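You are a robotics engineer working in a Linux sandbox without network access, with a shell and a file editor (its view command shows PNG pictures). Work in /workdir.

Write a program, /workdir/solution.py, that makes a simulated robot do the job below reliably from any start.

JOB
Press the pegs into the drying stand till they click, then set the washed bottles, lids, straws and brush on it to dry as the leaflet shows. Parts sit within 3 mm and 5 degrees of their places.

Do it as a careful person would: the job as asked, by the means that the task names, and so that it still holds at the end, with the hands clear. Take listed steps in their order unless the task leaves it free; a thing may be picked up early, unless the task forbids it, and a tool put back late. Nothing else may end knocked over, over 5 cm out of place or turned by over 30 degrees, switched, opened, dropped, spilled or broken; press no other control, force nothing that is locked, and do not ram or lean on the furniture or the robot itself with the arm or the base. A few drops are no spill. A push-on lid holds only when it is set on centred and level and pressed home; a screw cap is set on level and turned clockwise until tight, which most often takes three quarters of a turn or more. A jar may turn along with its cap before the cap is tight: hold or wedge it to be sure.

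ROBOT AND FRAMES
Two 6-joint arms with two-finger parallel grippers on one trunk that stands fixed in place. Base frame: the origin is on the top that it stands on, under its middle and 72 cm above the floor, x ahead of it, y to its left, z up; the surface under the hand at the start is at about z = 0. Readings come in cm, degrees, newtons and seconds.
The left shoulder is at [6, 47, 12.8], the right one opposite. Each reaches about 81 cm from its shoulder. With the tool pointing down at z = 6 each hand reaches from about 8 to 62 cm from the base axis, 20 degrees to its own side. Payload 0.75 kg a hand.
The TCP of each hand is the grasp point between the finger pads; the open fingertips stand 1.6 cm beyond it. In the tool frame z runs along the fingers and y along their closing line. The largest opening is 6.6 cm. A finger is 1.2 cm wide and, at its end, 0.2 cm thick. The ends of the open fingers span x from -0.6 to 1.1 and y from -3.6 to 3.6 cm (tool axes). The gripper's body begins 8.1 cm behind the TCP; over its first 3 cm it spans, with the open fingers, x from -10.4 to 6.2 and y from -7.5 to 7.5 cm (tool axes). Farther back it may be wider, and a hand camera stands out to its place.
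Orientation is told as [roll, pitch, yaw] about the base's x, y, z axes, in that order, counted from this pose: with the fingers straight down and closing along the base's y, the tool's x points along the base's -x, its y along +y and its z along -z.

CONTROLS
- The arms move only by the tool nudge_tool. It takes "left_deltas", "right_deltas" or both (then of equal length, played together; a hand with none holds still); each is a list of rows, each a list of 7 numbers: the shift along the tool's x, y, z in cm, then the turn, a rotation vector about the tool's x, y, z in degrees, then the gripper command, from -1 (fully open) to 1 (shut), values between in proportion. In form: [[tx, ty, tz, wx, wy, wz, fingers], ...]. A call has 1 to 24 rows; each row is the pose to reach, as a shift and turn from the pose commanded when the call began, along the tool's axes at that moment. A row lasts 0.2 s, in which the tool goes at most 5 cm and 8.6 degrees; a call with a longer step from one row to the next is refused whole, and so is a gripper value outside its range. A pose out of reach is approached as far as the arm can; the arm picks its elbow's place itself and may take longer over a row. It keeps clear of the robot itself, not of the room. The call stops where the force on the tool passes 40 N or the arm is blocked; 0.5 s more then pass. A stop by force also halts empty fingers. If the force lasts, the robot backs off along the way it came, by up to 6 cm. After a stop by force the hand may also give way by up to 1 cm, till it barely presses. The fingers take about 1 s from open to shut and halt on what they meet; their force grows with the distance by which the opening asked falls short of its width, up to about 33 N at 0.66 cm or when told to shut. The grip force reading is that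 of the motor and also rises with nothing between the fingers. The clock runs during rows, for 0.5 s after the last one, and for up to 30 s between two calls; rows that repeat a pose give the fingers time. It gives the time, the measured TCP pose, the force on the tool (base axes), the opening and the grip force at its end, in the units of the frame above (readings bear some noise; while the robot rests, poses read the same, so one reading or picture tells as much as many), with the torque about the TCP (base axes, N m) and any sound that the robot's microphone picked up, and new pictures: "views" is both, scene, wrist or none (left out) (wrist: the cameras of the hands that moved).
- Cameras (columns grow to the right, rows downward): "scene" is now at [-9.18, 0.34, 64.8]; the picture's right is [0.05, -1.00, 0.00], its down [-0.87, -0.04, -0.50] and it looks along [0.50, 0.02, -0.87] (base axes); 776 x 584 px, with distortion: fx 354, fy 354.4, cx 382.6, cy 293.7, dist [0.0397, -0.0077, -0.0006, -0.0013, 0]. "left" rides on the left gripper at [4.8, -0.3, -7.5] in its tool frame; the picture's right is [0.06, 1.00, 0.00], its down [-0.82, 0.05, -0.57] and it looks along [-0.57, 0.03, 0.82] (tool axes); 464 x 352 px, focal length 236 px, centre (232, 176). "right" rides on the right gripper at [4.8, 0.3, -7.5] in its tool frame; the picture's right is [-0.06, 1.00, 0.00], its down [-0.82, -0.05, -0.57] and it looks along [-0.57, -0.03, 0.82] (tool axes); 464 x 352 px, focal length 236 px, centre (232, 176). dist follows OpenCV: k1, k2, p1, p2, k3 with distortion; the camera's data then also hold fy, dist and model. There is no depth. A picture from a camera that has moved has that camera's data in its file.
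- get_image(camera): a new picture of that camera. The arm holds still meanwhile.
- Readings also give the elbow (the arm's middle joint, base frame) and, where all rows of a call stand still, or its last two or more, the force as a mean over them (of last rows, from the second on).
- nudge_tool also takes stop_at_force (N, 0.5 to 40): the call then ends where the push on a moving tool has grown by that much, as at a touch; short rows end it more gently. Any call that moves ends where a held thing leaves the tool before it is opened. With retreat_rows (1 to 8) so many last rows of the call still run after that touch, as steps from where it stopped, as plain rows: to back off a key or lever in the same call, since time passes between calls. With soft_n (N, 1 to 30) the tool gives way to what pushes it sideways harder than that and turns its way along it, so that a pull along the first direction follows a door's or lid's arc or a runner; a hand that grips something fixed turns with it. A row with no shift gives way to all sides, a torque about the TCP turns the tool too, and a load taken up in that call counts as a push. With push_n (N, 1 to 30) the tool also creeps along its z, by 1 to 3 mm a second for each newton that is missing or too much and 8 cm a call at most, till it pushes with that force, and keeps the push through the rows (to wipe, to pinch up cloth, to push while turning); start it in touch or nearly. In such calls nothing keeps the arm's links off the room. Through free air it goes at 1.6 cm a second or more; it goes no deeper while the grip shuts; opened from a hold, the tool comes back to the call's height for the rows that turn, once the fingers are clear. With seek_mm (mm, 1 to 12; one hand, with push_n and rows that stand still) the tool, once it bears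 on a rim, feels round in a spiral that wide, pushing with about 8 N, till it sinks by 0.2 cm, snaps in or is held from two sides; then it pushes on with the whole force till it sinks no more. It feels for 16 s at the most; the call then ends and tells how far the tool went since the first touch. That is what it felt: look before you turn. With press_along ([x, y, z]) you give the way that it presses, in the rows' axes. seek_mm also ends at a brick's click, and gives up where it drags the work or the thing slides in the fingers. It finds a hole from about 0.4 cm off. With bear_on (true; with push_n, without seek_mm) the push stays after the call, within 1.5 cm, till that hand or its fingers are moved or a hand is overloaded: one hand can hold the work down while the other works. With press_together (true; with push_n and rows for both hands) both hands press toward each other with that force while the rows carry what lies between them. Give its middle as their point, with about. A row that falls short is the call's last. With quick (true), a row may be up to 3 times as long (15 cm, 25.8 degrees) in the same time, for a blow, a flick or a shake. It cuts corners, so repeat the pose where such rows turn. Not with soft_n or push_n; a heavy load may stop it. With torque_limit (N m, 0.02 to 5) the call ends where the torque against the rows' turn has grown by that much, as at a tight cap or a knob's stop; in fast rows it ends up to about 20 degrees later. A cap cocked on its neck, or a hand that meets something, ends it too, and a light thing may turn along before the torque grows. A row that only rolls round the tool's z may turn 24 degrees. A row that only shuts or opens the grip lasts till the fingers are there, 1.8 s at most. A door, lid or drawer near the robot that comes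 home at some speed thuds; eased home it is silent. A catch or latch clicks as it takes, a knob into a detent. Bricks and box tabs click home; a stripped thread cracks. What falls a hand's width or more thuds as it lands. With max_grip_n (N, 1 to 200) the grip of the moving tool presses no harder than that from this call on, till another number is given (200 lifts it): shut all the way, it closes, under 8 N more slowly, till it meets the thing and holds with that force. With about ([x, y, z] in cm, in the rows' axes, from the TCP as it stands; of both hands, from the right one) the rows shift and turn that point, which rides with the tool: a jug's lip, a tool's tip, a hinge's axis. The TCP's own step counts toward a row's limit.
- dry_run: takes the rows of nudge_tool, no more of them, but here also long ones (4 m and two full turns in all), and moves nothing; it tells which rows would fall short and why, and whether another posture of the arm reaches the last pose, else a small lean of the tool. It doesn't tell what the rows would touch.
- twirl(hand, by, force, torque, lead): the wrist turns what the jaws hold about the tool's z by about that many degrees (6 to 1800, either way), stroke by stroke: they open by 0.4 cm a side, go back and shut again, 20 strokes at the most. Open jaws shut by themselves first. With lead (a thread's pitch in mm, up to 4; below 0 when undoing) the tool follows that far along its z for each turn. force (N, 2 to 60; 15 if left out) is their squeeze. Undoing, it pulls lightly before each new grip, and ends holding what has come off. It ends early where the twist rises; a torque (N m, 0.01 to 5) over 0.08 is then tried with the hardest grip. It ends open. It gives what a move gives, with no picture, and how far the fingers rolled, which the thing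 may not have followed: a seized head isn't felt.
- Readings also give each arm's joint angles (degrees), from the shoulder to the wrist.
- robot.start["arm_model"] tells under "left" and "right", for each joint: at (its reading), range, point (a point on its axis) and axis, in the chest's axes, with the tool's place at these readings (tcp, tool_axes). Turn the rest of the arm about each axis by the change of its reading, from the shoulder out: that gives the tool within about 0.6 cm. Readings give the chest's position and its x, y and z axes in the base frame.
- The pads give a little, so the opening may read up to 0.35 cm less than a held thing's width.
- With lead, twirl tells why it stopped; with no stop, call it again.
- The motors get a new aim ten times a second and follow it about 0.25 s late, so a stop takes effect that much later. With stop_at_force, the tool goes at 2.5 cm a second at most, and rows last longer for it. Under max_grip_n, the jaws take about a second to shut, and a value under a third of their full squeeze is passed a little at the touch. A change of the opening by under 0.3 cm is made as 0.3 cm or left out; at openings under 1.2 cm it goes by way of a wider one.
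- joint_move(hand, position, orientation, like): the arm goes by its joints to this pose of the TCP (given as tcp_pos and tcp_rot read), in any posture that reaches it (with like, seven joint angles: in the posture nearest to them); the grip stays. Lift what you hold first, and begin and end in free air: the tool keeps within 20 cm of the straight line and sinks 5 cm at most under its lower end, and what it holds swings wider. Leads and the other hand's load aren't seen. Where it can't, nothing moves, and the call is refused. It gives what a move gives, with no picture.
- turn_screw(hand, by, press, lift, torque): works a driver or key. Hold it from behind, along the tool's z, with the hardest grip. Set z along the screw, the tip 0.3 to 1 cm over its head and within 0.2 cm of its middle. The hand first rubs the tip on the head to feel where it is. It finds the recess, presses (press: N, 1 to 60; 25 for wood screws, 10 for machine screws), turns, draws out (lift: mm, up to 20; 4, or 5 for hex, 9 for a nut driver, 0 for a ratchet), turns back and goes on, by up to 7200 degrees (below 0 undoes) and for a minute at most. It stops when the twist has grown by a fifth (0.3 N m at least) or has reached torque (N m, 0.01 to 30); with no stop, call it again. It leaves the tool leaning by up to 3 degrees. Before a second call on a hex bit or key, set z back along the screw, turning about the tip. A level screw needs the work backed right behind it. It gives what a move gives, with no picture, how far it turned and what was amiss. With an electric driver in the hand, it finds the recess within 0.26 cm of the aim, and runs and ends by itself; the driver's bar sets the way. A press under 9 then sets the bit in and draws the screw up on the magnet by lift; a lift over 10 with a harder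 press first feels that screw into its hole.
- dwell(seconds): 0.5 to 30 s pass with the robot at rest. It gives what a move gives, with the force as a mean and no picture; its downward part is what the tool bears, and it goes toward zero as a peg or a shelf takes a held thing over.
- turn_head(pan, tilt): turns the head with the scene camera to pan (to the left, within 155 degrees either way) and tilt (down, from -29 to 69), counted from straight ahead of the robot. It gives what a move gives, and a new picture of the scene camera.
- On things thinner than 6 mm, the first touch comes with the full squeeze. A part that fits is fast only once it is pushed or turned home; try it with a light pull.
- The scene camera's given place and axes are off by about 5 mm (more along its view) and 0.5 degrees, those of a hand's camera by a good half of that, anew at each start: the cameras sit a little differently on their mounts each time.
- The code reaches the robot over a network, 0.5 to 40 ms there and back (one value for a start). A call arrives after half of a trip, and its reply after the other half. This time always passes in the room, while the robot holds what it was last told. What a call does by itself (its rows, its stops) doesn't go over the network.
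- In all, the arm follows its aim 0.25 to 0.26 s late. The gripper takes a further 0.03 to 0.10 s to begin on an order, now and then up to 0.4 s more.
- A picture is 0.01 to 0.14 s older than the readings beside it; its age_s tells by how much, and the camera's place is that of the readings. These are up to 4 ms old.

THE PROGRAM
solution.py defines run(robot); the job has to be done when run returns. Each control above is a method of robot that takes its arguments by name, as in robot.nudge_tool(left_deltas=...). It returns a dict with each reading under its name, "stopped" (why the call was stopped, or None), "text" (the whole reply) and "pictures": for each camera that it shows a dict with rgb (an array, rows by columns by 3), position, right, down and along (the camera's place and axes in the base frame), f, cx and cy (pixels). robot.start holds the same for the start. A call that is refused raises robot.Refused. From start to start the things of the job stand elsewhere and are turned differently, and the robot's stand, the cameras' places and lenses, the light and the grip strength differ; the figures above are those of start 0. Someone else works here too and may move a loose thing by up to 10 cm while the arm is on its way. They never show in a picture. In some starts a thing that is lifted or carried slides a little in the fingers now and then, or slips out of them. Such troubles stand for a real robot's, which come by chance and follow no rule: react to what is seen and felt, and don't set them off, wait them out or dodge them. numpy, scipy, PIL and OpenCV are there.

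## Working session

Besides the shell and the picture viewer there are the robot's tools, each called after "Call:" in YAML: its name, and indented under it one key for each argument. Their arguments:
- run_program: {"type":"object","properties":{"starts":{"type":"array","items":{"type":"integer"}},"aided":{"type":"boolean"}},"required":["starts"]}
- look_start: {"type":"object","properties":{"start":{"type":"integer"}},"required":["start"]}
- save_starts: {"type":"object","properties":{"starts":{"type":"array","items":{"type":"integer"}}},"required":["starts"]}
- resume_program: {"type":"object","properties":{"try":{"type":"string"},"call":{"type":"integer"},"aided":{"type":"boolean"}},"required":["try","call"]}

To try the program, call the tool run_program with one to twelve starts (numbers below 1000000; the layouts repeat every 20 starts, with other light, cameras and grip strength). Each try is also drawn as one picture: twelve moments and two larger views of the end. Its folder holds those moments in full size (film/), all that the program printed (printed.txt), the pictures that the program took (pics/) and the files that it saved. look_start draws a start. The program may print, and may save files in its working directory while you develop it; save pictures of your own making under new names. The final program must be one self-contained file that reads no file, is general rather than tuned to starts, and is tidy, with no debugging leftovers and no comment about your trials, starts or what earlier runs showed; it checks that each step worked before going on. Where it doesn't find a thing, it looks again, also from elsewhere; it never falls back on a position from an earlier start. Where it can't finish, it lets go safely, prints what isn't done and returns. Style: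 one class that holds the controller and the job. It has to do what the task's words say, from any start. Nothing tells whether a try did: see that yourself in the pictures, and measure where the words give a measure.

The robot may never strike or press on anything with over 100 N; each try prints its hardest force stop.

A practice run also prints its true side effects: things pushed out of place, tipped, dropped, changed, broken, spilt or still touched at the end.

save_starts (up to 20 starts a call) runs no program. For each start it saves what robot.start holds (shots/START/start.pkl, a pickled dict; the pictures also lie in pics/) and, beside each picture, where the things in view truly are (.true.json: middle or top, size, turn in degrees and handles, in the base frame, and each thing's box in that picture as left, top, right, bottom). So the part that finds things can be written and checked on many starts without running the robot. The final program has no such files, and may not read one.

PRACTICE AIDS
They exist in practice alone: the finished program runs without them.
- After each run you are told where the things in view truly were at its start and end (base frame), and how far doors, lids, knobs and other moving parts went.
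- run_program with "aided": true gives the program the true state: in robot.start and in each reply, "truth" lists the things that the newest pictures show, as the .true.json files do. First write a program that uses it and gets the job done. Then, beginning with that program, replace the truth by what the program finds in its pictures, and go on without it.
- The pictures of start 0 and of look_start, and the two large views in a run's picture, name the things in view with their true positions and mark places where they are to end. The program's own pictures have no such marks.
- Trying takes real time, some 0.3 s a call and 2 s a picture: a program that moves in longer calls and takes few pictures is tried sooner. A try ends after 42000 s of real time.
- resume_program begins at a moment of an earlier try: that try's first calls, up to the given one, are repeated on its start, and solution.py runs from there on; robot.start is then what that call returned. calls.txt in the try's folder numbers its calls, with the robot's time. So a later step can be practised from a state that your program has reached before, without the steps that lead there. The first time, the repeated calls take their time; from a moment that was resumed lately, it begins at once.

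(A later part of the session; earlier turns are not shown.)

```bash
cd /workdir && cat p3_job.py
```

```text
SPINS = pose(turn(2, np.arange(0, 360, 15)))
DEPTHS = (.3, .7, 1., 1.3)  # of a part's axis beyond the TCP
BACK_OFF = 6.  # from a grip, along the fingers
HOVER = 2.5  # over the point where a part begins to enter its place
ATTEMPTS = 9


class DryingStandJob:
    """The estimate of the scene, the control of the arms and the job itself.

    A step that does not work raises RuntimeError; the job then gets the hands free, looks again and goes on.
    """

    def __init__(self, robot):
        self.robot, self.random = robot, np.random.default_rng(0)
        self.nodes, self.covariance = [], np.zeros((0, 0))
        self.cameras = {'scene': self.add_node(None, self.given_pose(robot.start), [.7] * 3 + [.7] * 3)}
        self.arms = {}
        for hand, side in SIDE.items():
            base = self.add_node(None, pose(t=SHOULDERS[hand]), [.35] * 3 + [.35] * 3)
            arm = self.arms[hand] = self.add_node(base, None, [1.2, 1.5, 1.5, 3.5, 3.5, 3.5])
            vars(arm).update(hand=hand, offset=np.zeros(6), angles=None, grip=-1., load=None, close=False, way=np.ones(6))
            mount = pose(turn(2, 3.43 * side) @ turn(1, -35.1) @ turn(2, 90), [4.75, .29 * side, -7.53])
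            self.cameras[hand] = self.add_node(arm, mount, [.18, .18, .35, .3, .3, .3])
        self.stand = self.add_body(STAND)
        self.places = self.leaflet()
        self.parts = [self.add_body(place.kind) for place in self.places]
        self.bare, self.clicked = np.zeros(len(TABLE_GRID), bool), False
        self.tried, self.poor_views, self.refuted = [], [], []  # grips, views and sightings that are not to be repeated
        self.read(robot.start)

    @staticmethod
    def leaflet():
        """The places on the stand in the leaflet's order: where each part's origin rests and where it enters."""
        def place(kind, at, rest, entry, support=None):
            return Record(kind=kind, pose=pose(t=[*at, rest]), entry=entry - rest, support=support, part=None, goes=0,
                          slack=.09 if kind is STRAW else .13, snaps=kind in (TALL_PEG, MUSHROOM_PEG),
                          guides=kind in (BRUSH, STRAW))
        seat = SOCKET_TOP - 1.2
        tall = [place(TALL_PEG, at, seat, SOCKET_TOP) for at in BACK_ROW]
        short = [place(MUSHROOM_PEG, at, seat, SOCKET_TOP) for at in FRONT_ROW]
        bottles = [place(kind, at, seat + 1.56, seat + TALL_PEG.top, peg) for kind, at, peg in zip(BOTTLES, BACK_ROW, tall)]
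        top = seat + MUSHROOM_PEG.top
        lids = [place(kind, at, top - 1.8, top, peg) for kind, at, peg in zip(LIDS, FRONT_ROW, short)]
        straws = [place(STRAW, at, TUBE_FLOOR, SMALL_TUBE_TOP) for at in SMALL_TUBES]
        return tall + short + bottles[::-1] + lids[::-1] + [place(BRUSH, BIG_TUBE, TUBE_FLOOR, BIG_TUBE_TOP)] + straws

    # ------------------------------------------------------------ the estimate

    def add_node(self, parent, T, spread):
        """Six unknowns: the error of a pose relative to its parent or, without a pose, of an arm's joints."""
        first = len(self.covariance)
        node = Record(parent=parent, pose=T, number=len(self.nodes), slot=slice(first, first + 6))
        self.nodes.append(node)
        self.covariance = np.pad(self.covariance, (0, 6))
        self.covariance[node.slot, node.slot] = np.diag(np.radians(spread) if T is None else self.sigmas(spread)) ** 2
        return node

    def add_body(self, kind):
        body = self.add_node(None, pose(), np.ones(6))
        vars(body).update(kind=kind, found=False, ever_found=False, glimpsed=False, fast=False)
        return body

    @staticmethod
    def sigmas(spread):
        return np.r_[spread[:3], np.radians(spread[3:])]

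    @staticmethod
    def given_pose(reply):
        picture = reply['pictures']['scene']
        u, _, v = np.linalg.svd(np.array([picture['right'], picture['down'], picture['along']], float).T)
        return pose(u @ v, picture['position'])

    def where(self, node):
        if node is None:
            return pose()
        if node.pose is None:
            return self.where(node.parent) @ forward(node.hand, node.angles + node.offset).tool
        return self.where(node.parent) @ node.pose

    def twists(self, node):
        """How a node moves with each unknown."""
        if node is None:
            return np.zeros((6, len(self.covariance)))
        twists = self.twists(node.parent)
        if node.pose is None:
            chain = forward(node.hand, node.angles + node.offset)
            twists[:, node.slot] += adjoint(self.where(node.parent)) @ joint_twists(chain)
        else:
            twists[:, node.slot] += adjoint(self.where(node))
        return twists

    def correct(self, change):
        for node in self.nodes:
            step = change[node.slot]
            if node.pose is None:
                node.offset = node.offset + np.degrees(step)
            else:
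                node.pose = node.pose @ pose(cv2.Rodrigues(step[3:])[0], step[:3])

    def held(self, body):
        return any(body.parent is arm for arm in self.arms.values())

    def placed(self, body):
        return any(body is place.part for place in self.places)

    def loosen(self, node, spread):
        """Adds doubt about a pose: along the hand's axes if it is held, else along the table's, about its middle."""
        T = self.where(node)
        if self.held(node):
            axes = self.where(node.parent)
        else:
            axes = pose(t=T[:3, 3] if node is self.stand else self.middle(node))
        root = adjoint(invert(T) @ axes) * self.sigmas(spread)
        self.covariance[node.slot, node.slot] += root @ root.T

    def assume(self, body, parent, T, spread):
        """Forgets what was known of a body and takes it to be at T, relative to its new parent."""
        body.parent, body.pose, body.found, body.ever_found = parent, T, True, True
        self.covariance[body.slot], self.covariance[:, body.slot] = 0, 0
        self.loosen(body, spread)

    def read(self, reply):
        """Takes over the readings; the farther a joint has gone, the less its error is known."""
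        self.reading = reply
        self.clicked |= 'snap' in reply['text'] or 'click' in reply['text']
        for hand, arm in self.arms.items():
            roll, pitch, yaw = reply[hand + '_tcp_rot']
            tool = pose(turn(2, yaw) @ turn(1, pitch) @ turn(0, roll) @ TOOL_DOWN, reply[hand + '_tcp_pos'] - SHOULDERS[hand])
            angles, joints = inverse(hand, tool), np.delete(reply[hand + '_joint angles'], 2)
            angles = angles if (abs(angles - joints) < 3).all() else joints
            if arm.angles is not None:
                drift = np.radians([.05, .05, .05, .12, .12, .12]) ** 2 * length(angles - arm.angles) / 60
                self.covariance[arm.slot, arm.slot] += np.diag(drift)
            arm.angles, arm.opening = angles, reply[hand + '_grip_width']

    def aim_view(self, view):
        T = self.where(view.node)
        view.R, view.t = T[:3, :3], T[:3, 3]

    def known(self):
        return [body for body in [self.stand] + self.parts if body.found]

    def stage_known(self, view):
        return [item for body in self.known() for item in stage(view, body.kind, self.where(body), body.number)]

    def balls(self, hand, q, opening):
        arm = self.arms[hand]
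        return carry(arm.parent.pose, arm_balls(forward(hand, q + arm.offset), opening))

    def hidden_by_arms(self, eye, points):
        middles = np.vstack([self.balls(hand, arm.angles, arm.opening) for hand, arm in self.arms.items()])
        return behind_balls(eye, points, middles, np.tile(BALL_RADII + .1, 2))

    def expected_edges(self, view, nodes):
        """The edges that these bodies (for an arm: its fingers) should show, and how their pixels move."""
        self.aim_view(view)
        staged, numbers = self.stage_known(view), [node.number for node in nodes]
        groups = [solid_edges(view, staged, numbers)]
        if self.stand.number in numbers:
            rim = rim_edges(view, self.where(self.stand), self.stand.number)
            groups.append(select(rim, cast(view, project(view, rim.points)[0], staged)[1] == NONE))
        edges = join(groups)
        if len(edges.points):
            inner = project(view, edges.points)[0] - 1.5 * edges.normals
            black = (sample(view.black, inner[None])[0] > .5) & (edges.colour != DARK)
            edges = select(edges, ~black & ~self.hidden_by_arms(view.t, edges.points))
        arm = view.node.parent
        if arm is not None and arm.number in numbers:
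            edges = join([edges, finger_edges(view, self.where(arm), arm.opening, arm.number)])
        edges.motion = np.zeros((len(edges.points), 2, len(self.covariance)))
        for number in np.unique(edges.owner):
            chosen = edges.owner == number
            relative = self.twists(self.nodes[number]) - self.twists(view.node)
            edges.motion[chosen] = pixel_motion(view, edges.points[chosen]) @ relative
        return edges

    def coarse_search(self, views, nodes, root):
        """Tries many corrections that the doubt allows; gives the best, in units of that doubt."""
        groups = [(view, self.expected_edges(view, nodes)) for view in views]
        groups = [(view, select(edges, slice(None, None, len(edges.points) // 130 + 1)))
                  for view, edges in groups if len(edges.points)]
        if not groups:
            return np.zeros(len(root))
        motion = np.vstack([edges.motion for _, edges in groups]) @ root
        _, strengths, ways = np.linalg.svd(motion.reshape(-1, len(root)), full_matrices=False)
        if strengths[0] < 1.5 * np.sqrt(len(motion)) or len(motion) < 8:
            return np.zeros(len(root))
        # a shift along the edges hardly changes the fit, so it can be tried in wide steps to the last
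        across = np.einsum('ni,nij->nj', np.vstack([edges.normals for _, edges in groups]), motion @ ways[:7].T)
        _, strengths, mix = np.linalg.svd(across, full_matrices=False)
        spread, ways, best = strengths / np.sqrt(len(motion)), mix @ ways[:7], np.zeros((1, 7))
        for pixels, count in ((1e3, int(min(12 * spread[0] * spread[1], 5000)) + 300), (3, 600), (1.5, 400), (.7, 400), (.4, 300)):
            noise = self.random.normal(size=(count, len(ways))) * np.minimum(1.1, pixels / (spread + 1e-9))
            tries = np.vstack([best, best[self.random.integers(len(best), size=count)] + noise])
            score = sum(contrast(view, project(view, edges.points)[0] + np.tensordot(tries, edges.motion @ (root @ ways.T), (1, 2)),
                                 edges, 2.2).sum(1) for view, edges in groups)
            best = tries[np.argsort(.004 * (tries ** 2).sum(1) - score / len(motion))[:8]]
        return best[0] @ ways

    def fit(self, views, nodes, focus):
        """Corrects the estimate by the edges of these nodes. Gives the change and, for each node, the number of
        its edge points in view and the share of them that were found."""
        root, size = np.linalg.cholesky(self.covariance + 1e-12 * np.eye(len(self.covariance))), len(self.covariance)
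        taken = self.coarse_search(views, focus or nodes, root)
        self.correct(root @ taken)
        for reach in (8, 5, 3.5, 2.5):
            rows, offsets, weights, owners, slack, widening = [], [], [], [], [], []
            for view in views:
                edges = self.expected_edges(view, nodes)
                row = np.einsum('ni,nij->nj', edges.normals, edges.motion) @ root
                scale = view.f[0] / project(view, edges.points)[1]
                noise = np.hypot(.45, .025 * scale)
                limit = np.clip(3 * length(row), 2.5, reach) + .03 * scale
                offset, found = find_edges(view, edges, limit)
                crowd = np.bincount(edges.owner, minlength=1)[edges.owner] / 25
                rows.append(row)
                offsets.append(np.where(found, offset, 99))
                weights.append(found / np.maximum(noise, limit / 5) ** 2 / crowd.clip(1))
                owners.append(edges.owner)
                slack.append(np.maximum(1.5 * noise, limit / 4))
                # every outline may look a little wider or narrower than it is, in each picture anew
                widening.append((edges.owner[:, None] == np.unique(edges.owner)) * .6 * noise[:, None])
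            offset, weight, owner, slack = (np.concatenate(values) for values in (offsets, weights, owners, slack))
            columns = np.cumsum([0] + [block.shape[1] for block in widening])
            A = np.c_[np.vstack(rows), np.vstack([np.pad(block, ((0, 0), (first, columns[-1] - first - block.shape[1])))
                                                  for block, first in zip(widening, columns)])]
            step, before = np.zeros(A.shape[1]), np.pad(taken, (0, columns[-1]))
            for _ in range(4):
                weighted = A * (weight / (1 + ((offset - A @ step) / slack) ** 2))[:, None]
                information = np.eye(len(step)) + weighted.T @ A
                step = np.linalg.solve(information, weighted.T @ offset - before)
            self.correct(root @ step[:size])
            taken = taken + step[:size]
        self.covariance = root @ np.linalg.inv(information)[:size, :size] @ root.T
        good = abs(offset - A @ step) < 1.3 * slack
        return {node.number: ((owner == node.number).sum(), good[owner == node.number].sum() / max((owner == node.number).sum(), 1))
                for node in nodes}

    def observe(self, views, focus=(), alone=False):
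        """Fits all that is known (or the focus alone) to the views, leaving out what they contradict. Gives two
        lists of numbers: the bodies that the views confirm and those that they contradict."""
        bodies, wrong = list(focus) if alone else self.known(), []
        covariance = self.covariance.copy()
        saved = [(node, name, getattr(node, name)) for node in self.nodes for name in ('pose', 'offset') if hasattr(node, name)]
        while bodies:
            tally = self.fit(views, bodies, [body for body in focus if body.number not in wrong])
            needed = {body.number: .5 if any(body is other for other in focus) else .35 for body in bodies}
            failed = [number for number, (count, share) in tally.items() if count >= 12 and share < needed[number]]
            if not failed:
                return [number for number, (count, _) in tally.items() if count >= 12], wrong
            wrong += failed
            bodies = [body for body in bodies if body.number not in wrong]
            self.covariance = covariance.copy()
            for node, name, value in saved:
                setattr(node, name, value)
        return [], wrong

    # ------------------------------------------------------------ looking for things

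    def look(self, *names):
        """New pictures of these cameras, with the readings that belong to them."""
        rows = {hand + '_deltas': [[0] * 6 + [arm.grip]] for hand, arm in self.arms.items() if hand in names}
        shown = 'scene' if not rows else 'both' if 'scene' in names else 'wrist'
        reply = self.robot.nudge_tool(**rows or {'left_deltas': [[0] * 6 + [self.arms['left'].grip]]}, views=shown)
        self.read(reply)
        return [develop(reply['pictures'][name], self.cameras[name]) for name in names]

    def confirm(self, views, *bodies):
        """Measures bodies anew, allowing for a small and then a larger shift; raises if one is not there."""
        for wide in (False, True):
            for body in bodies:
                if self.held(body):
                    self.loosen(body, [.8, .04, .8, 1, 9, 1] if wide else [.1, .01, .1, .2, 1.2, .2])
                elif body is self.stand:
                    self.loosen(body, [1, 1, 0, 0, 0, 4] if wide else [.15, .15, 0, 0, 0, .5])
                else:
                    self.loosen(body, [.8, .8, .4, 5, 5, 6] if wide else [.2, .2, .03, .3, .3, 1])
            seen, _ = self.observe(views, bodies)
            bodies = [body for body in bodies if body.number not in seen or self.doubled(body)]
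            if not bodies:
                return
        for body in bodies:
            body.found = self.held(body)
            self.refuted.append(self.middle(body))
        raise RuntimeError(f'the {bodies[0].kind.name} is not seen where it should be')

    def middle(self, body):
        return carry(self.where(body), body.kind.anchor[None])[0]

    def doubled(self, body):
        return any(other is not body and other.found and other.kind is body.kind
                   and length(self.middle(other) - self.middle(body)) < .7 for other in self.parts)

    def unexplained(self, view, colour):
        """Pixels of a colour that lie over the table and belong to nothing known."""
        if colour == WHITE:
            ground = cv2.morphologyEx(view.value, cv2.MORPH_OPEN, np.ones((13, 13), np.uint8))
            mask = (view.value > 1.2 * ground) & (view.like[WHITE] > .5) & (view.value > 1.15 * np.median(view.value))
        else:
            mask = view.like[colour] > .6
        uv = np.c_[columns, rows][(rows + columns) % 2 == 0].astype(float)
        spots = on_level(view, uv, 1.5 if colour == WHITE else 5)
        keep = ((spots[:, :2] > TABLE_LOW) & (spots[:, :2] < TABLE_HIGH)).all(1) & (spots[:, :2] < LEAFLET_CORNER + (0 if colour == WHITE else 2)).any(1)
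        if colour == WHITE and self.stand.found:
            beside = abs(carry(invert(self.where(self.stand)), spots)[:, :2]) - STAND_HALF
            keep &= abs(beside.max(1)) > 1
        uv, staged = uv[keep], self.stage_known(view)
        for shift in ((0, 0), (2, 0), (-2, 0), (0, 2), (0, -2)):
            uv = uv[cast(view, uv + shift, staged)[1] != colour]
        return uv

    def agreement(self, views, kind, guess):
        """How well a guess from the first view fits the others, when it may slide a little along its ray."""
        ray = carry(guess.pose, kind.anchor[None])[0] - views[0].t
        slides = np.linspace(-1, 1.8, 11)[:, None] * ray / ray[2]
        total, count = np.full(len(slides), guess.score * guess.size), guess.size
        for view in views[1:]:
            edges = kind_edges(view, kind, guess.pose, 6)
            uv, depth = project(view, edges.points)
            edges = select(edges, (cast(view, uv, view.staged)[0] > depth - 1) & ~self.hidden_by_arms(view.t, edges.points))
            if len(edges.points):
                total += contrast(view, project(view, edges.points + slides[:, None])[0], edges, 2.5).sum(1)
                count += len(edges.points)
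        doubt = sum(length(views[0].t + ray - middle) < 2 for middle in self.refuted) if kind is STRAW else 0
        return Record(score=total.max() / count + .04 * guess.usual - .3 * (1 - .5 ** doubt),
                      pose=pose(t=slides[total.argmax()] * (count > guess.size)) @ guess.pose)

    def detect(self, views, kinds=(*BOTTLES, TALL_PEG, MUSHROOM_PEG, *LIDS, BRUSH, STRAW)):
        """Looks all over the first view for missing things, the large ones first; the other views tell how they lie."""
        view = views[0]
        for kind in kinds:
            missing = [body for body in [self.stand] + self.parts
                       if body.kind is kind and not body.found and not self.recall(views, body)]
            guesses, failures = {}, 0
            while missing and failures < 6:
                for each in views:
                    self.aim_view(each)
                    each.staged = self.stage_known(each)
                pixels = self.unexplained(view, kind.colour)
                cells = (pixels // 70) @ [1, 100]
                patches = [patch for patch in zip(*np.unique(cells, return_counts=True)) if patch[1] > 5]
                for patch in set(patches) - set(guesses):
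                    matches = sorted(match(view, kind, pixels[cells == patch[0]]), key=lambda guess: -guess.score)
                    guesses[patch] = [self.agreement(views, kind, guess) for guess in matches[:20] if guess.score > .4]
                best = max((guess for patch in patches for guess in guesses[patch]), key=lambda guess: guess.score, default=None)
                if best is None or best.score < .45:
                    break
                best.score = 0
                # a part that has been moved may lie any way up, which does not show well from afar
                missing[0].glimpsed = missing[0].ever_found and view.node.parent is None
                if self.adopt(views, missing[0], best.pose):
                    missing.pop(0)
                else:
                    failures += 1

    def recall(self, views, body):
        """Tells whether a lost part is still in or at a place on the stand where it was last known to be."""
        if body is self.stand or not (body.ever_found and self.stand.found):
            return False
        last, seats = self.where(body), [self.goal_pose(place) for place in self.places if place.kind is body.kind]
        return any(self.adopt(views, body, T) for seat in seats if length(self.middle(body)[:2] - seat[:2, 3]) < 2.5
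                   for T in (seat, last))

    def adopt(self, views, body, T):
        """Takes a guessed pose for a body if its outline fits there."""
        kind, before, upright = body.kind, (body.parent, body.pose, body.ever_found), abs(T[2, 2]) > .99
        if kind is BRUSH and not upright:
            head = np.array([(x, y, z) for x in (-.6, .6) for y in (-.6, .6) for z in np.linspace(14, 17.5, 12)])
            T = max(T, T @ pose(turn(1, 180), Z * kind.top), key=lambda end: roughness(views[0], carry(end, head)))
        on_stand = kind is not STAND and (abs(invert(self.where(self.stand)) @ T)[:2, 3] < STAND_HALF).all()
        parent = self.stand if on_stand and self.stand.found else None
        self.assume(body, parent, invert(self.where(parent)) @ T, [.7, .7, .02, .05, .05, 3] if kind is STAND
                    else [.5, .5, .4, 1, 1, 1] if upright else [.6, .6, .6, 4, 4, 5])
        if body.number in self.observe(views, [body], alone=kind is not STAND)[0] and not self.doubled(body):
            return True
        body.found, (body.parent, body.pose, body.ever_found) = False, before
        return False

    def survey(self):
        """Checks the things against new pictures; those that are missing are sought with the arms out of the way."""
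        views = self.look('scene', *self.arms)
        self.loosen(self.stand, [.1, .1, 0, 0, 0, .3])
        for body in [self.nodes[number] for number in sorted(self.observe(views)[1])]:
            if not self.placed(body) and (self.stand.found or body.parent is not self.stand):
                with suppress(RuntimeError):
                    self.confirm(views, body)
        if len(self.known()) <= len(self.parts):
            for hand in self.arms:
                self.park(hand, TALLEST)
            views = self.look('scene', *self.arms)
            self.detect(views[:1], [STAND])
            self.observe(views)
            self.detect(views)
        self.aim_view(views[0])
        visible = in_frame(views[0], TABLE_GRID) & ~self.hidden_by_arms(views[0].t, TABLE_GRID)
        self.bare[visible] = sample(views[0].wood, project(views[0], TABLE_GRID[visible])[0][None])[0] > .5
```

```bash
cd /workdir && sed -n 1,360p p4_act.py
```

```text
    # ------------------------------------------------------------ moving

    def joints(self, hand, tools):
        """The joint readings at which the tool truly has these poses."""
        arm = self.arms[hand]
        return inverse(hand, invert(arm.parent.pose) @ tools) - arm.offset

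    def tool_at(self, hand, q):
        arm = self.arms[hand]
        return arm.parent.pose @ forward(hand, q + arm.offset).tool

    def play(self, hand, aims, rest=1, **options):
        """Sends joint aims as rows, and raises if the arm is stopped or its load is gone."""
        arm = self.arms[hand]
        aims = np.vstack([subdivide(hand, np.vstack([arm.aim, aims]), 4.6, 8)] + [aims[-1:]] * rest)
        for batch in np.array_split(aims, (len(aims) + 23) // 24):
            moves = invert(forward(hand, arm.aim).tool) @ forward(hand, batch).tool
            rows = [[*map(float, np.r_[move[:3, 3], rotation_vector(move[:3, :3])]), arm.grip] for move in moves]
            reply = self.robot.nudge_tool(**{hand + '_deltas': rows}, **options)
            self.read(reply)
            arm.aim = batch[-1]
            if reply['stopped']:
                self.set_aim(hand, arm.angles)
            if arm.load is not None and arm.opening < arm.held_width - .45:
                self.read(self.robot.dwell(seconds=1.5))
                part, arm.held_width = arm.load, arm.opening
                if arm.opening < .3:
                    part.parent, part.pose, part.found, arm.load, arm.close = None, self.where(part), False, None, False
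                raise RuntimeError(f'the {part.kind.name} has slipped in the {hand} hand')
            if reply['stopped']:
                raise RuntimeError(reply['stopped'])

    def set_aim(self, hand, aim):
        """Rows count from the robot's own aim, which drifts and is changed by stops: this makes it a known one."""
        arm = self.arms[hand]
        arm.aim, arm.bias = aim, np.zeros(6)
        tool = forward(hand, aim).tool
        R = tool[:3, :3] @ TOOL_DOWN
        angles = np.degrees([np.arctan2(R[2, 1], R[2, 2]), -np.arcsin(R[2, 0].clip(-1, 1)), np.arctan2(R[1, 0], R[0, 0])])
        try:
            self.read(self.robot.joint_move(hand=hand, position=(tool[:3, 3] + SHOULDERS[hand]).tolist(),
                                            orientation=angles.tolist(), like=np.insert(aim, 2, 0).tolist()))
        except self.robot.Refused:
            pass  # the robot's aim is then close by, and the bias takes up the rest

    def follow(self, hand, path, step, free=True):
        """Follows a joint path, aiming each joint beyond its goal by its dead zone, and slows down at the end.
        In free air, what is left over is learnt for the next move."""
        arm = self.arms[hand]
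        goals = subdivide(hand, np.vstack([arm.angles, path]), step, min(2.5 * step, 7))
        before = goals[-2] if len(goals) > 1 else arm.angles
        goals = np.vstack([goals[:-1], before + np.array([[.65], [1]]) * (goals[-1] - before)])
        aims, reached = [], arm.angles
        for goal, middle, half in zip(goals, *dead_zone(hand, goals)):
            moving = abs(goal - reached) > .03
            arm.way, reached = np.where(moving, np.sign(goal - reached), arm.way), np.where(moving, goal, reached)
            aims.append(goal - middle + arm.way * half - arm.bias)
        self.play(hand, np.array(aims), rest=2)
        if free:
            if self.miss(hand, goals[-1]) > 1.3:
                self.set_aim(hand, arm.angles - dead_zone(hand, arm.angles)[0])
                raise RuntimeError(f'the {hand} arm does not get where it is sent')
            arm.bias = (arm.bias + .3 * (arm.angles - goals[-1])).clip(-1, 1)

    def miss(self, hand, goal):
        """How far the tool, or a point a hand's width from it, is from where these joint angles put it."""
        error = invert(forward(hand, goal).tool) @ forward(hand, self.arms[hand].angles).tool
        return length(error[:3, 3]) + 6 * np.radians(length(rotation_vector(error[:3, :3])))

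    def glide(self, hand, tool, step=1.2, free=True):
        """Moves the tool straight to a pose."""
        start = self.where(self.arms[hand])
        twist = np.radians(rotation_vector(start[:3, :3].T @ tool[:3, :3]))
        shares = np.linspace(0, 1, int(length(tool[:3, 3] - start[:3, 3]) / step + 8 * length(twist)) + 2)[1:]
        path = self.joints(hand, np.array([pose(start[:3, :3] @ cv2.Rodrigues(twist * share)[0],
                                                start[:3, 3] + share * (tool[:3, 3] - start[:3, 3])) for share in shares]))
        hops = abs(np.diff(np.vstack([self.arms[hand].angles, path]), axis=0))
        if not ((path > JOINT_LOW - 6) & (path < JOINT_HIGH + 2) & (hops < 40)).all():
            raise RuntimeError(f'the {hand} arm cannot go straight to its pose')
        self.follow(hand, path, 1.2 * step, free)

    def set_fingers(self, hand, opening, squeeze=200):
        arm = self.arms[hand]
        arm.grip = float(np.clip(1 - 2 * opening / FULL_OPENING, -1, 1))
        self.play(hand, arm.aim[None], rest=3 if opening == 0 else 1, max_grip_n=squeeze)

    def force(self, hand):
        return np.array(self.reading[hand + '_wrist_force'])

    def press(self, hand, point, force):
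        """Brings the push of the tool toward this force, straight down on a point: each joint's aim is changed
        by the torque that it lacks. Friction blurs the sideways readings, so they count less."""
        arm = self.arms[hand]
        chain, felt = forward(hand, arm.angles + arm.offset), self.force(hand)
        felt = np.r_[felt, np.cross(chain.tool[:3, 3], felt) + 100 * np.array(self.reading[hand + '_ft_torque'])]
        upward = np.r_[Z, np.cross(carry(invert(arm.parent.pose), point[None])[0], Z)]
        lacking = ((felt[2] - force) * upward + .4 * (felt - felt[2] * upward)) @ joint_twists(chain) / 100
        self.play(hand, np.linspace(arm.aim, arm.aim + np.degrees(lacking / STIFFNESS), 4)[1:], rest=1)

    def relax(self, hand):
        """Aims the joints where they stand, so that the tool presses no more."""
        arm = self.arms[hand]
        self.play(hand, np.linspace(arm.aim, arm.angles - dead_zone(hand, arm.angles)[0] - arm.bias, 4)[1:])

    # ------------------------------------------------------------ planning

    def obstacles(self, hand, without=None, other_arm=True):
        """All that this hand must keep clear of, as cylinders."""
        cylinders = [cylinder(*piece) for piece in ROBOT_FRAME]
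        for body in [self.stand] + self.parts:
            if body.ever_found and body is not without and body is not self.arms[hand].load:
                cylinders += hull_at(body.kind, self.where(body))
        if other_arm:
            cylinders += self.as_obstacles(self.other(hand), self.arms[self.other(hand)].angles[None])
        return np.array(cylinders)

    def as_obstacles(self, hand, postures):
        coarse = ~IS_FINGER | (np.arange(len(IS_FINGER)) % 3 == 0)
        return [[*middle, *Z, 0, 0, radius + 1.5] for balls in self.balls(hand, postures, FULL_OPENING / 2)
                for middle, radius in zip(balls[coarse], BALL_RADII[coarse])]

    @staticmethod
    def other(hand):
        return 'left' if hand == 'right' else 'right'

    def clearance(self, hand, postures, opening, obstacles, floor=RIM_HEIGHT, load=None):
        """The least gap round the arm and its load for each posture; the fingers may go down to the floor."""
        radii = np.where(IS_FINGER, BALL_RADII, BALL_RADII + .4)[:-4]  # the last balls are at the arm's own base
        floors = np.where(IS_FINGER, floor, max(floor, RIM_HEIGHT))[:-4]
        balls = self.balls(hand, postures, opening)[:, :-4]
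        if load is not None:
            extra = surface_balls(load.kind)
            balls = np.concatenate([balls, carry(self.tool_at(hand, postures) @ load.pose, extra[:, :3])], 1)
            radii, floors = np.r_[radii, extra[:, 3]], np.r_[floors, np.full(len(extra), floor)]
        gaps = np.concatenate([cylinder_gaps(some, obstacles) for some in np.array_split(balls, len(balls) // 40 + 1)])
        leaflet = np.maximum((LEAFLET_CORNER - balls[..., :2]).max(-1), balls[..., 2] - LEAFLET_TOP)
        walls = (([26, 0] - np.array([-18, -68])) - abs(balls[..., :2] - [26, 0])).min(-1)
        return (np.minimum.reduce([gaps, leaflet, walls, balls[..., 2] - floors]) - radii).min(1)

    def travel(self, hand, goal, floor=RIM_HEIGHT):
        """Takes the arm to a posture: straight, over the things between or, failing that, round them."""
        arm = self.arms[hand]
        if not np.isfinite(goal).all():
            raise RuntimeError(f'the {hand} arm cannot reach its pose')
        ends, obstacles = np.array([arm.angles, goal]), self.obstacles(hand)
        tools, balls = self.tool_at(hand, ends), self.balls(hand, ends, 0)
        gaps = self.clearance(hand, ends, arm.opening, obstacles, floor, arm.load)

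        def advance(route):
            """The postures along a route as far as it is clear, and whether all of it is; its ends may be tight."""
            path = subdivide(hand, route, 1.6, 5)
            away = length(self.balls(hand, path, 0)[:, None] - balls).max(-1)
            wanted = (gaps - .25 + .2 * away).min(1).clip(None, 1.6)
            clear = np.minimum.accumulate(self.clearance(hand, path, arm.opening, obstacles, floor, arm.load) > wanted)
            return path[clear], clear[-1]

        least = floor + 1 - tools[0, 2, 3]
        routes = [ends] * int(least < 0)
        for rise in (rise for rise in (2, 4, 7, 10, 14, 19, 25) if rise > least):
            for lifts in (np.full(2, rise), (tools[:, 2, 3].min() + rise - tools[:, 2, 3]).clip(0)):
                above = self.joints(hand, pose(t=lifts[:, None] * Z) @ tools)
                above = np.where(np.isfinite(posture_cost(above))[:, None], above, ends - np.outer(lifts, np.eye(6)[1]))
                routes.append(np.array([ends[0], *above, ends[1]]))
        routes.sort(key=lambda route: length(np.diff(route, axis=0) * JOINT_WEIGHTS).sum())
        route = next((route for route in routes if advance(route)[1]), None)
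        if route is None:
            route = find_route(ends, advance, self.random)
        if route is None:
            raise RuntimeError(f'the {hand} arm finds no clear way')
        self.follow(hand, route[1:], 2.5)

    def park(self, hand, floor=RIM_HEIGHT):
        """Takes a hand to the side of the table, from where its camera overlooks it."""
        side = SIDE[hand]
        goal = self.joints(hand, pose(pointing(90 * side, -20) @ TOOL_DOWN, [28, -49 * side, 28]))
        if self.miss(hand, goal) > 2:
            self.travel(hand, goal, floor)

    def view_from(self, hand, target, distance, liking, obstacles, floor=RIM_HEIGHT):
        """The best posture for a hand's camera to see a point, given a cost for each azimuth and elevation."""
        azimuth, elevation = (grid.ravel() for grid in np.meshgrid(np.arange(0, 360, 12), np.arange(20, 90, 10)))
        R = pointing(azimuth, elevation - 73) @ TOOL_DOWN
        eyes = target - distance * R @ turn(1, -17)[:, 2]
        postures = self.joints(hand, pose(R, eyes - R @ self.cameras[hand].pose[:3, 3]))
        cost = posture_cost(postures) + liking(azimuth, elevation, eyes) + length(postures - self.arms[hand].angles) / 300
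        cost[np.isnan(cost)] = np.inf
        good = np.flatnonzero(np.isfinite(cost))
        if len(good):
            gaps = self.clearance(hand, postures[good], FULL_OPENING, obstacles, floor)
            cost[good] += np.where(gaps > 1.5, 4 * np.exp(1.5 - gaps), np.inf)
        return postures[cost.argmin()] if np.isfinite(cost.min()) else None

    def look_at(self, hand, target, distance, azimuth, elevation, floor=RIM_HEIGHT):
        """Aims a hand's camera at a point from about this direction; tells whether it could."""
        def liking(azimuths, elevations, _):
            return 8 * (1 - np.cos(np.radians(azimuths - azimuth))) + ((elevations - elevation) / 15) ** 2
        posture = self.view_from(hand, target, distance, liking, self.obstacles(hand), floor)
        if posture is not None:
            self.travel(hand, posture, floor)
        return posture is not None

    @staticmethod
    def grips_of(kind):
        """All ways to take a kind of part: the tool in the part's frame, the width there and a cost."""
        ways = [(height, lean, depth, .4 * i + .35 * k + 1.2 * depth ** 2) for i, height in enumerate(kind.grips)
                for k, lean in enumerate(kind.leans) for depth in DEPTHS]
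        shape = kind.solids[0]
        return Record(poses=np.array([grip_pose(*way[:3]) for way in ways]), cost=np.array([way[3] for way in ways]),
                      heights=[way[0] for way in ways], width=2 * np.interp(kind.grips[0], shape.h, shape.r))

    def stations(self, hand, tools, rise):
        """Postures for each grip: at it, backed off half and all the way, and lifted half and all the way."""
        return self.joints(hand, np.stack([tools, *(tools @ pose(t=-Z * BACK_OFF * share) for share in (.45, 1)),
                                           *(pose(t=Z * rise * share) @ tools for share in (.5, 1))]))

    def grip_costs(self, hand, kind, T, grips, width, rise, obstacles, hull=()):
        """For a part at T: the cost of the best spin of each grip about the part's axis, and the tool's pose.
        The part's own hull counts as an obstacle only until it is lifted."""
        axis = T[:3, 2]
        tilt = angle_between(axis, Z)
        level = pose(pointing(np.degrees(np.arctan2(axis[1], axis[0])), tilt), T[:3, 3])
        tools = level @ SPINS @ grips[:, None]
        postures = self.stations(hand, tools, rise)
        cost = posture_cost(postures).max(0) + 30 * tools[..., 2, 1] ** 2
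        for tool in self.tried:
            cost += 3 * np.exp(-length(((tools - tool)[..., :3, :] * [2, 2, 2, 1]).reshape(*cost.shape, 12)))
        cost[(tools[..., 2, 2] > -.2) | (abs(tools[..., 2, 1]) > .55) | ~(abs(postures - postures[0]).max((0, 3)) < 70)] = np.inf
        floor = np.clip(T[2, 3] - resting_height(kind, tilt), 0, .8) - .1
        for station, things in zip(postures, 3 * [np.vstack([obstacles, *hull])] + 2 * [obstacles]):
            good = np.isfinite(cost)
            if good.any():
                gaps = self.clearance(hand, station[good], self.open_width(kind, width), things, floor)
                cost[good] += np.where(gaps > 0, 2 * np.exp(-gaps / .35), np.inf)
        return cost.min(1), tools[np.arange(len(grips)), cost.argmin(1)]

    @staticmethod
    def open_width(kind, width):
        return min(width + kind.spare, FULL_OPENING)

    def lift_for(self, part):
        """How far a part must go straight up to be free."""
        middle, stand = self.middle(part), self.where(self.stand)
        near = [place.entry + place.pose[2, 3] + stand[2, 3] for place in self.places if place.kind is part.kind
                and length((stand @ place.pose)[:2, 3] - middle[:2]) < 2.5]
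        return max([3.] + [top + 1.5 - self.where(part)[2, 3] for top in near if self.where(part)[2, 2] > .8])

    def plan(self, part, place):
        """A hand and a grip that take a part to its place or, failing that, to a spot on the table for a new grip."""
        kind, grips = part.kind, self.grips_of(part.kind)
        hands = sorted(self.arms, key=lambda hand: length(SHOULDERS[hand] - self.middle(part)))
        poses = [part.pose] + [part.pose @ END_FOR_END] * (kind is STRAW)
        things = {hand: self.obstacles(hand, part, other_arm=False) for hand in hands}
        picks, puts, plans = {}, {}, []
        for hand in hands:
            puts[hand] = self.grip_costs(hand, kind, self.where(self.stand) @ place.pose, grips.poses, grips.width,
                                         place.entry + HOVER, things[hand])
            for T in poses:
                picks[hand] = self.grip_costs(hand, kind, self.where(part.parent) @ T, grips.poses, grips.width,
                                              self.lift_for(part), things[hand], hull_at(kind, self.where(part)))
                plans.append(self.best_plan(hand, grips, T, picks[hand], puts[hand], place, 0))
            if min(plan.cost for plan in plans) < 12:
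                break
        if not np.isfinite(min(plan.cost for plan in plans)):
            for goal in self.table_goals(part):
                lying = {hand: self.grip_costs(hand, kind, goal.pose, grips.poses, grips.width, 3, things[hand]) for hand in hands}
                onward = goal.cost + min((lying[hand][0] + puts[hand][0] + grips.cost).min() for hand in hands)
                plans += [self.best_plan(hand, grips, poses[-1], picks[hand], lying[hand], goal, onward) for hand in hands]
        plan = min(plans, key=lambda plan: plan.cost)
        if not np.isfinite(plan.cost):
            raise RuntimeError(f'there is no way to grip the {kind.name}')
        if plan.part_pose is not part.pose:
            self.assume(part, part.parent, plan.part_pose, [.3, .3, .2, 1, 1, 1])
        return plan

    @staticmethod
    def best_plan(hand, grips, T, picks, puts, goal, onward):
        cost = picks[0] + puts[0] + grips.cost + onward
        best = cost.argmin()
        return Record(hand=hand, cost=cost[best], part_pose=T, pick=picks[1][best], put=puts[1][best], goal=goal,
                      height=grips.heights[best], width=grips.width)

    def table_goals(self, part):
        """Ways to lay a part down on a few spots of bare table: near the part, and far from the table's edges."""
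        kind, room = part.kind, max(part.kind.hull[:, 1].max() / 2, 4) + 2
        inside = np.minimum(TABLE_GRID[:, :2] - TABLE_LOW, TABLE_HIGH - TABLE_GRID[:, :2]).min(1)
        costs, spots = length(TABLE_GRID - self.middle(part)) / 15 + (18 - inside).clip(0) / 3, []
        for i in sorted(np.flatnonzero(self.bare)[::3], key=lambda i: costs[i]):
            around = length(TABLE_GRID - TABLE_GRID[i]) < room
            if (around.sum() > 3 * room ** 2 and self.bare[around].mean() > .97 and len(spots) < 6
                    and (length(TABLE_GRID[spots] - TABLE_GRID[i]) > 7).all()):
                spots.append(i)
        return [Record(pose=pose(R, TABLE_GRID[i] - R @ kind.anchor * [1, 1, 0] + Z * resting_height(kind, tilt)),
                       cost=costs[i], entry=0, slack=.4, snaps=False, guides=False, kind=None)
                for i in spots for tilt in kind.lies for R in pointing(np.arange(0, 360, 30 if tilt else 360), tilt)]

    def before_pale(self, eyes, point, things):
        """For each eye: whether it sees a point before a tray or the stand's floor, where white hardly shows."""
        ways = (point - eyes) * (point[2] - STAND_FLOOR) / (eyes[:, 2:] - point[2])
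        covered = cylinder_gaps(point + np.linspace(.1, 1, 12)[:, None] * ways[:, None], things).min(1) < -.2
        return ~covered & ~self.bare[length((point + ways)[:, None] - TABLE_GRID).argmin(1)]

    def station_helper(self, plan, part):
        """Puts the idle hand where its camera sees the place from the side, clear of the working arm."""
        hand, helper = plan.hand, self.other(plan.hand)
        if plan.goal.kind is None:
            return self.park(helper)
        working = np.vstack([self.stations(hand, plan.pick, self.lift_for(part))[::2],
                             self.stations(hand, plan.put, plan.goal.entry + HOVER)[::2]])
        target = (self.where(self.stand) @ plan.goal.pose)[:3, 3] + Z * (min(plan.goal.entry, 6) + 2)
        own = np.degrees(np.arctan2(plan.put[1, 2], plan.put[0, 2]))
        things = self.obstacles(helper, part, other_arm=False)
        arm = np.array(self.as_obstacles(hand, working[3:4])) - np.eye(9)[8] * 1.5

        def liking(azimuth, elevation, eyes):
            lines = eyes[:, None] + np.linspace(.05, .88, 18)[:, None] * (target - eyes)[:, None]
            hidden = cylinder_gaps(lines, np.vstack([things, arm])).min(1) < .5
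            cost = 1.5 / (np.sin(np.radians(azimuth - own)) ** 2 + .1) + ((elevation - 35) / 25) ** 2 + 5 * hidden
            cost += sum(4 * np.exp(-length(eyes - eye) / 8) for eye in self.poor_views)
            if part.kind.colour == WHITE:
                cost += sum(self.before_pale(eyes, target + Z * rise, things) for rise in (-1, 1, 3))
            return cost
        obstacles = np.vstack([things, self.as_obstacles(hand, working)])
        for distance in (23, 30):
            posture = self.view_from(helper, target, distance, liking, obstacles)
            if posture is not None:
                if self.clearance(helper, posture[None], FULL_OPENING, self.obstacles(helper))[0] < 1.5:
                    self.park(hand)
                self.set_fingers(helper, FULL_OPENING)
                return self.travel(helper, posture)
        self.park(helper)

    # ------------------------------------------------------------ the job

    def calibrate(self):
        """Finds the stand, and the errors of each arm and its camera from looks at the fingers and at the stand."""
        views = {name: develop(picture, self.cameras[name]) for name, picture in self.robot.start['pictures'].items()}
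        for hand, arm in self.arms.items():
            self.fit([views[hand]], [arm], [arm])
        for hand, arm in self.arms.items():
            self.set_aim(hand, arm.angles - dead_zone(hand, arm.angles)[0])
        self.detect([views['scene']], [STAND])
        for hand in self.arms:
            self.park(hand, TALLEST)
        self.detect(self.look('scene'), [STAND])
        if not self.stand.found:
            self.search(self.stand)
        for hand in self.arms:
            for azimuth, elevation in ((65, 60), (5, 50), (115, 50), (35, 80)):
                if self.look_at(hand, self.where(self.stand)[:3, 3], 36, SIDE[hand] * azimuth, elevation, TALLEST):
                    self.observe(self.look(hand, 'scene'), [self.stand])
            self.park(hand, TALLEST)
        self.survey()

    def search(self, body):
        """Looks for a missing thing from nearer by and from other sides, with the hands' cameras."""
        last = self.middle(body) * [1, 1, 0]
        targets = [last] * 2 * body.ever_found + sorted(LOOKOUTS, key=lambda target: length(target - last))
        for target in targets:
            if body.found:
```

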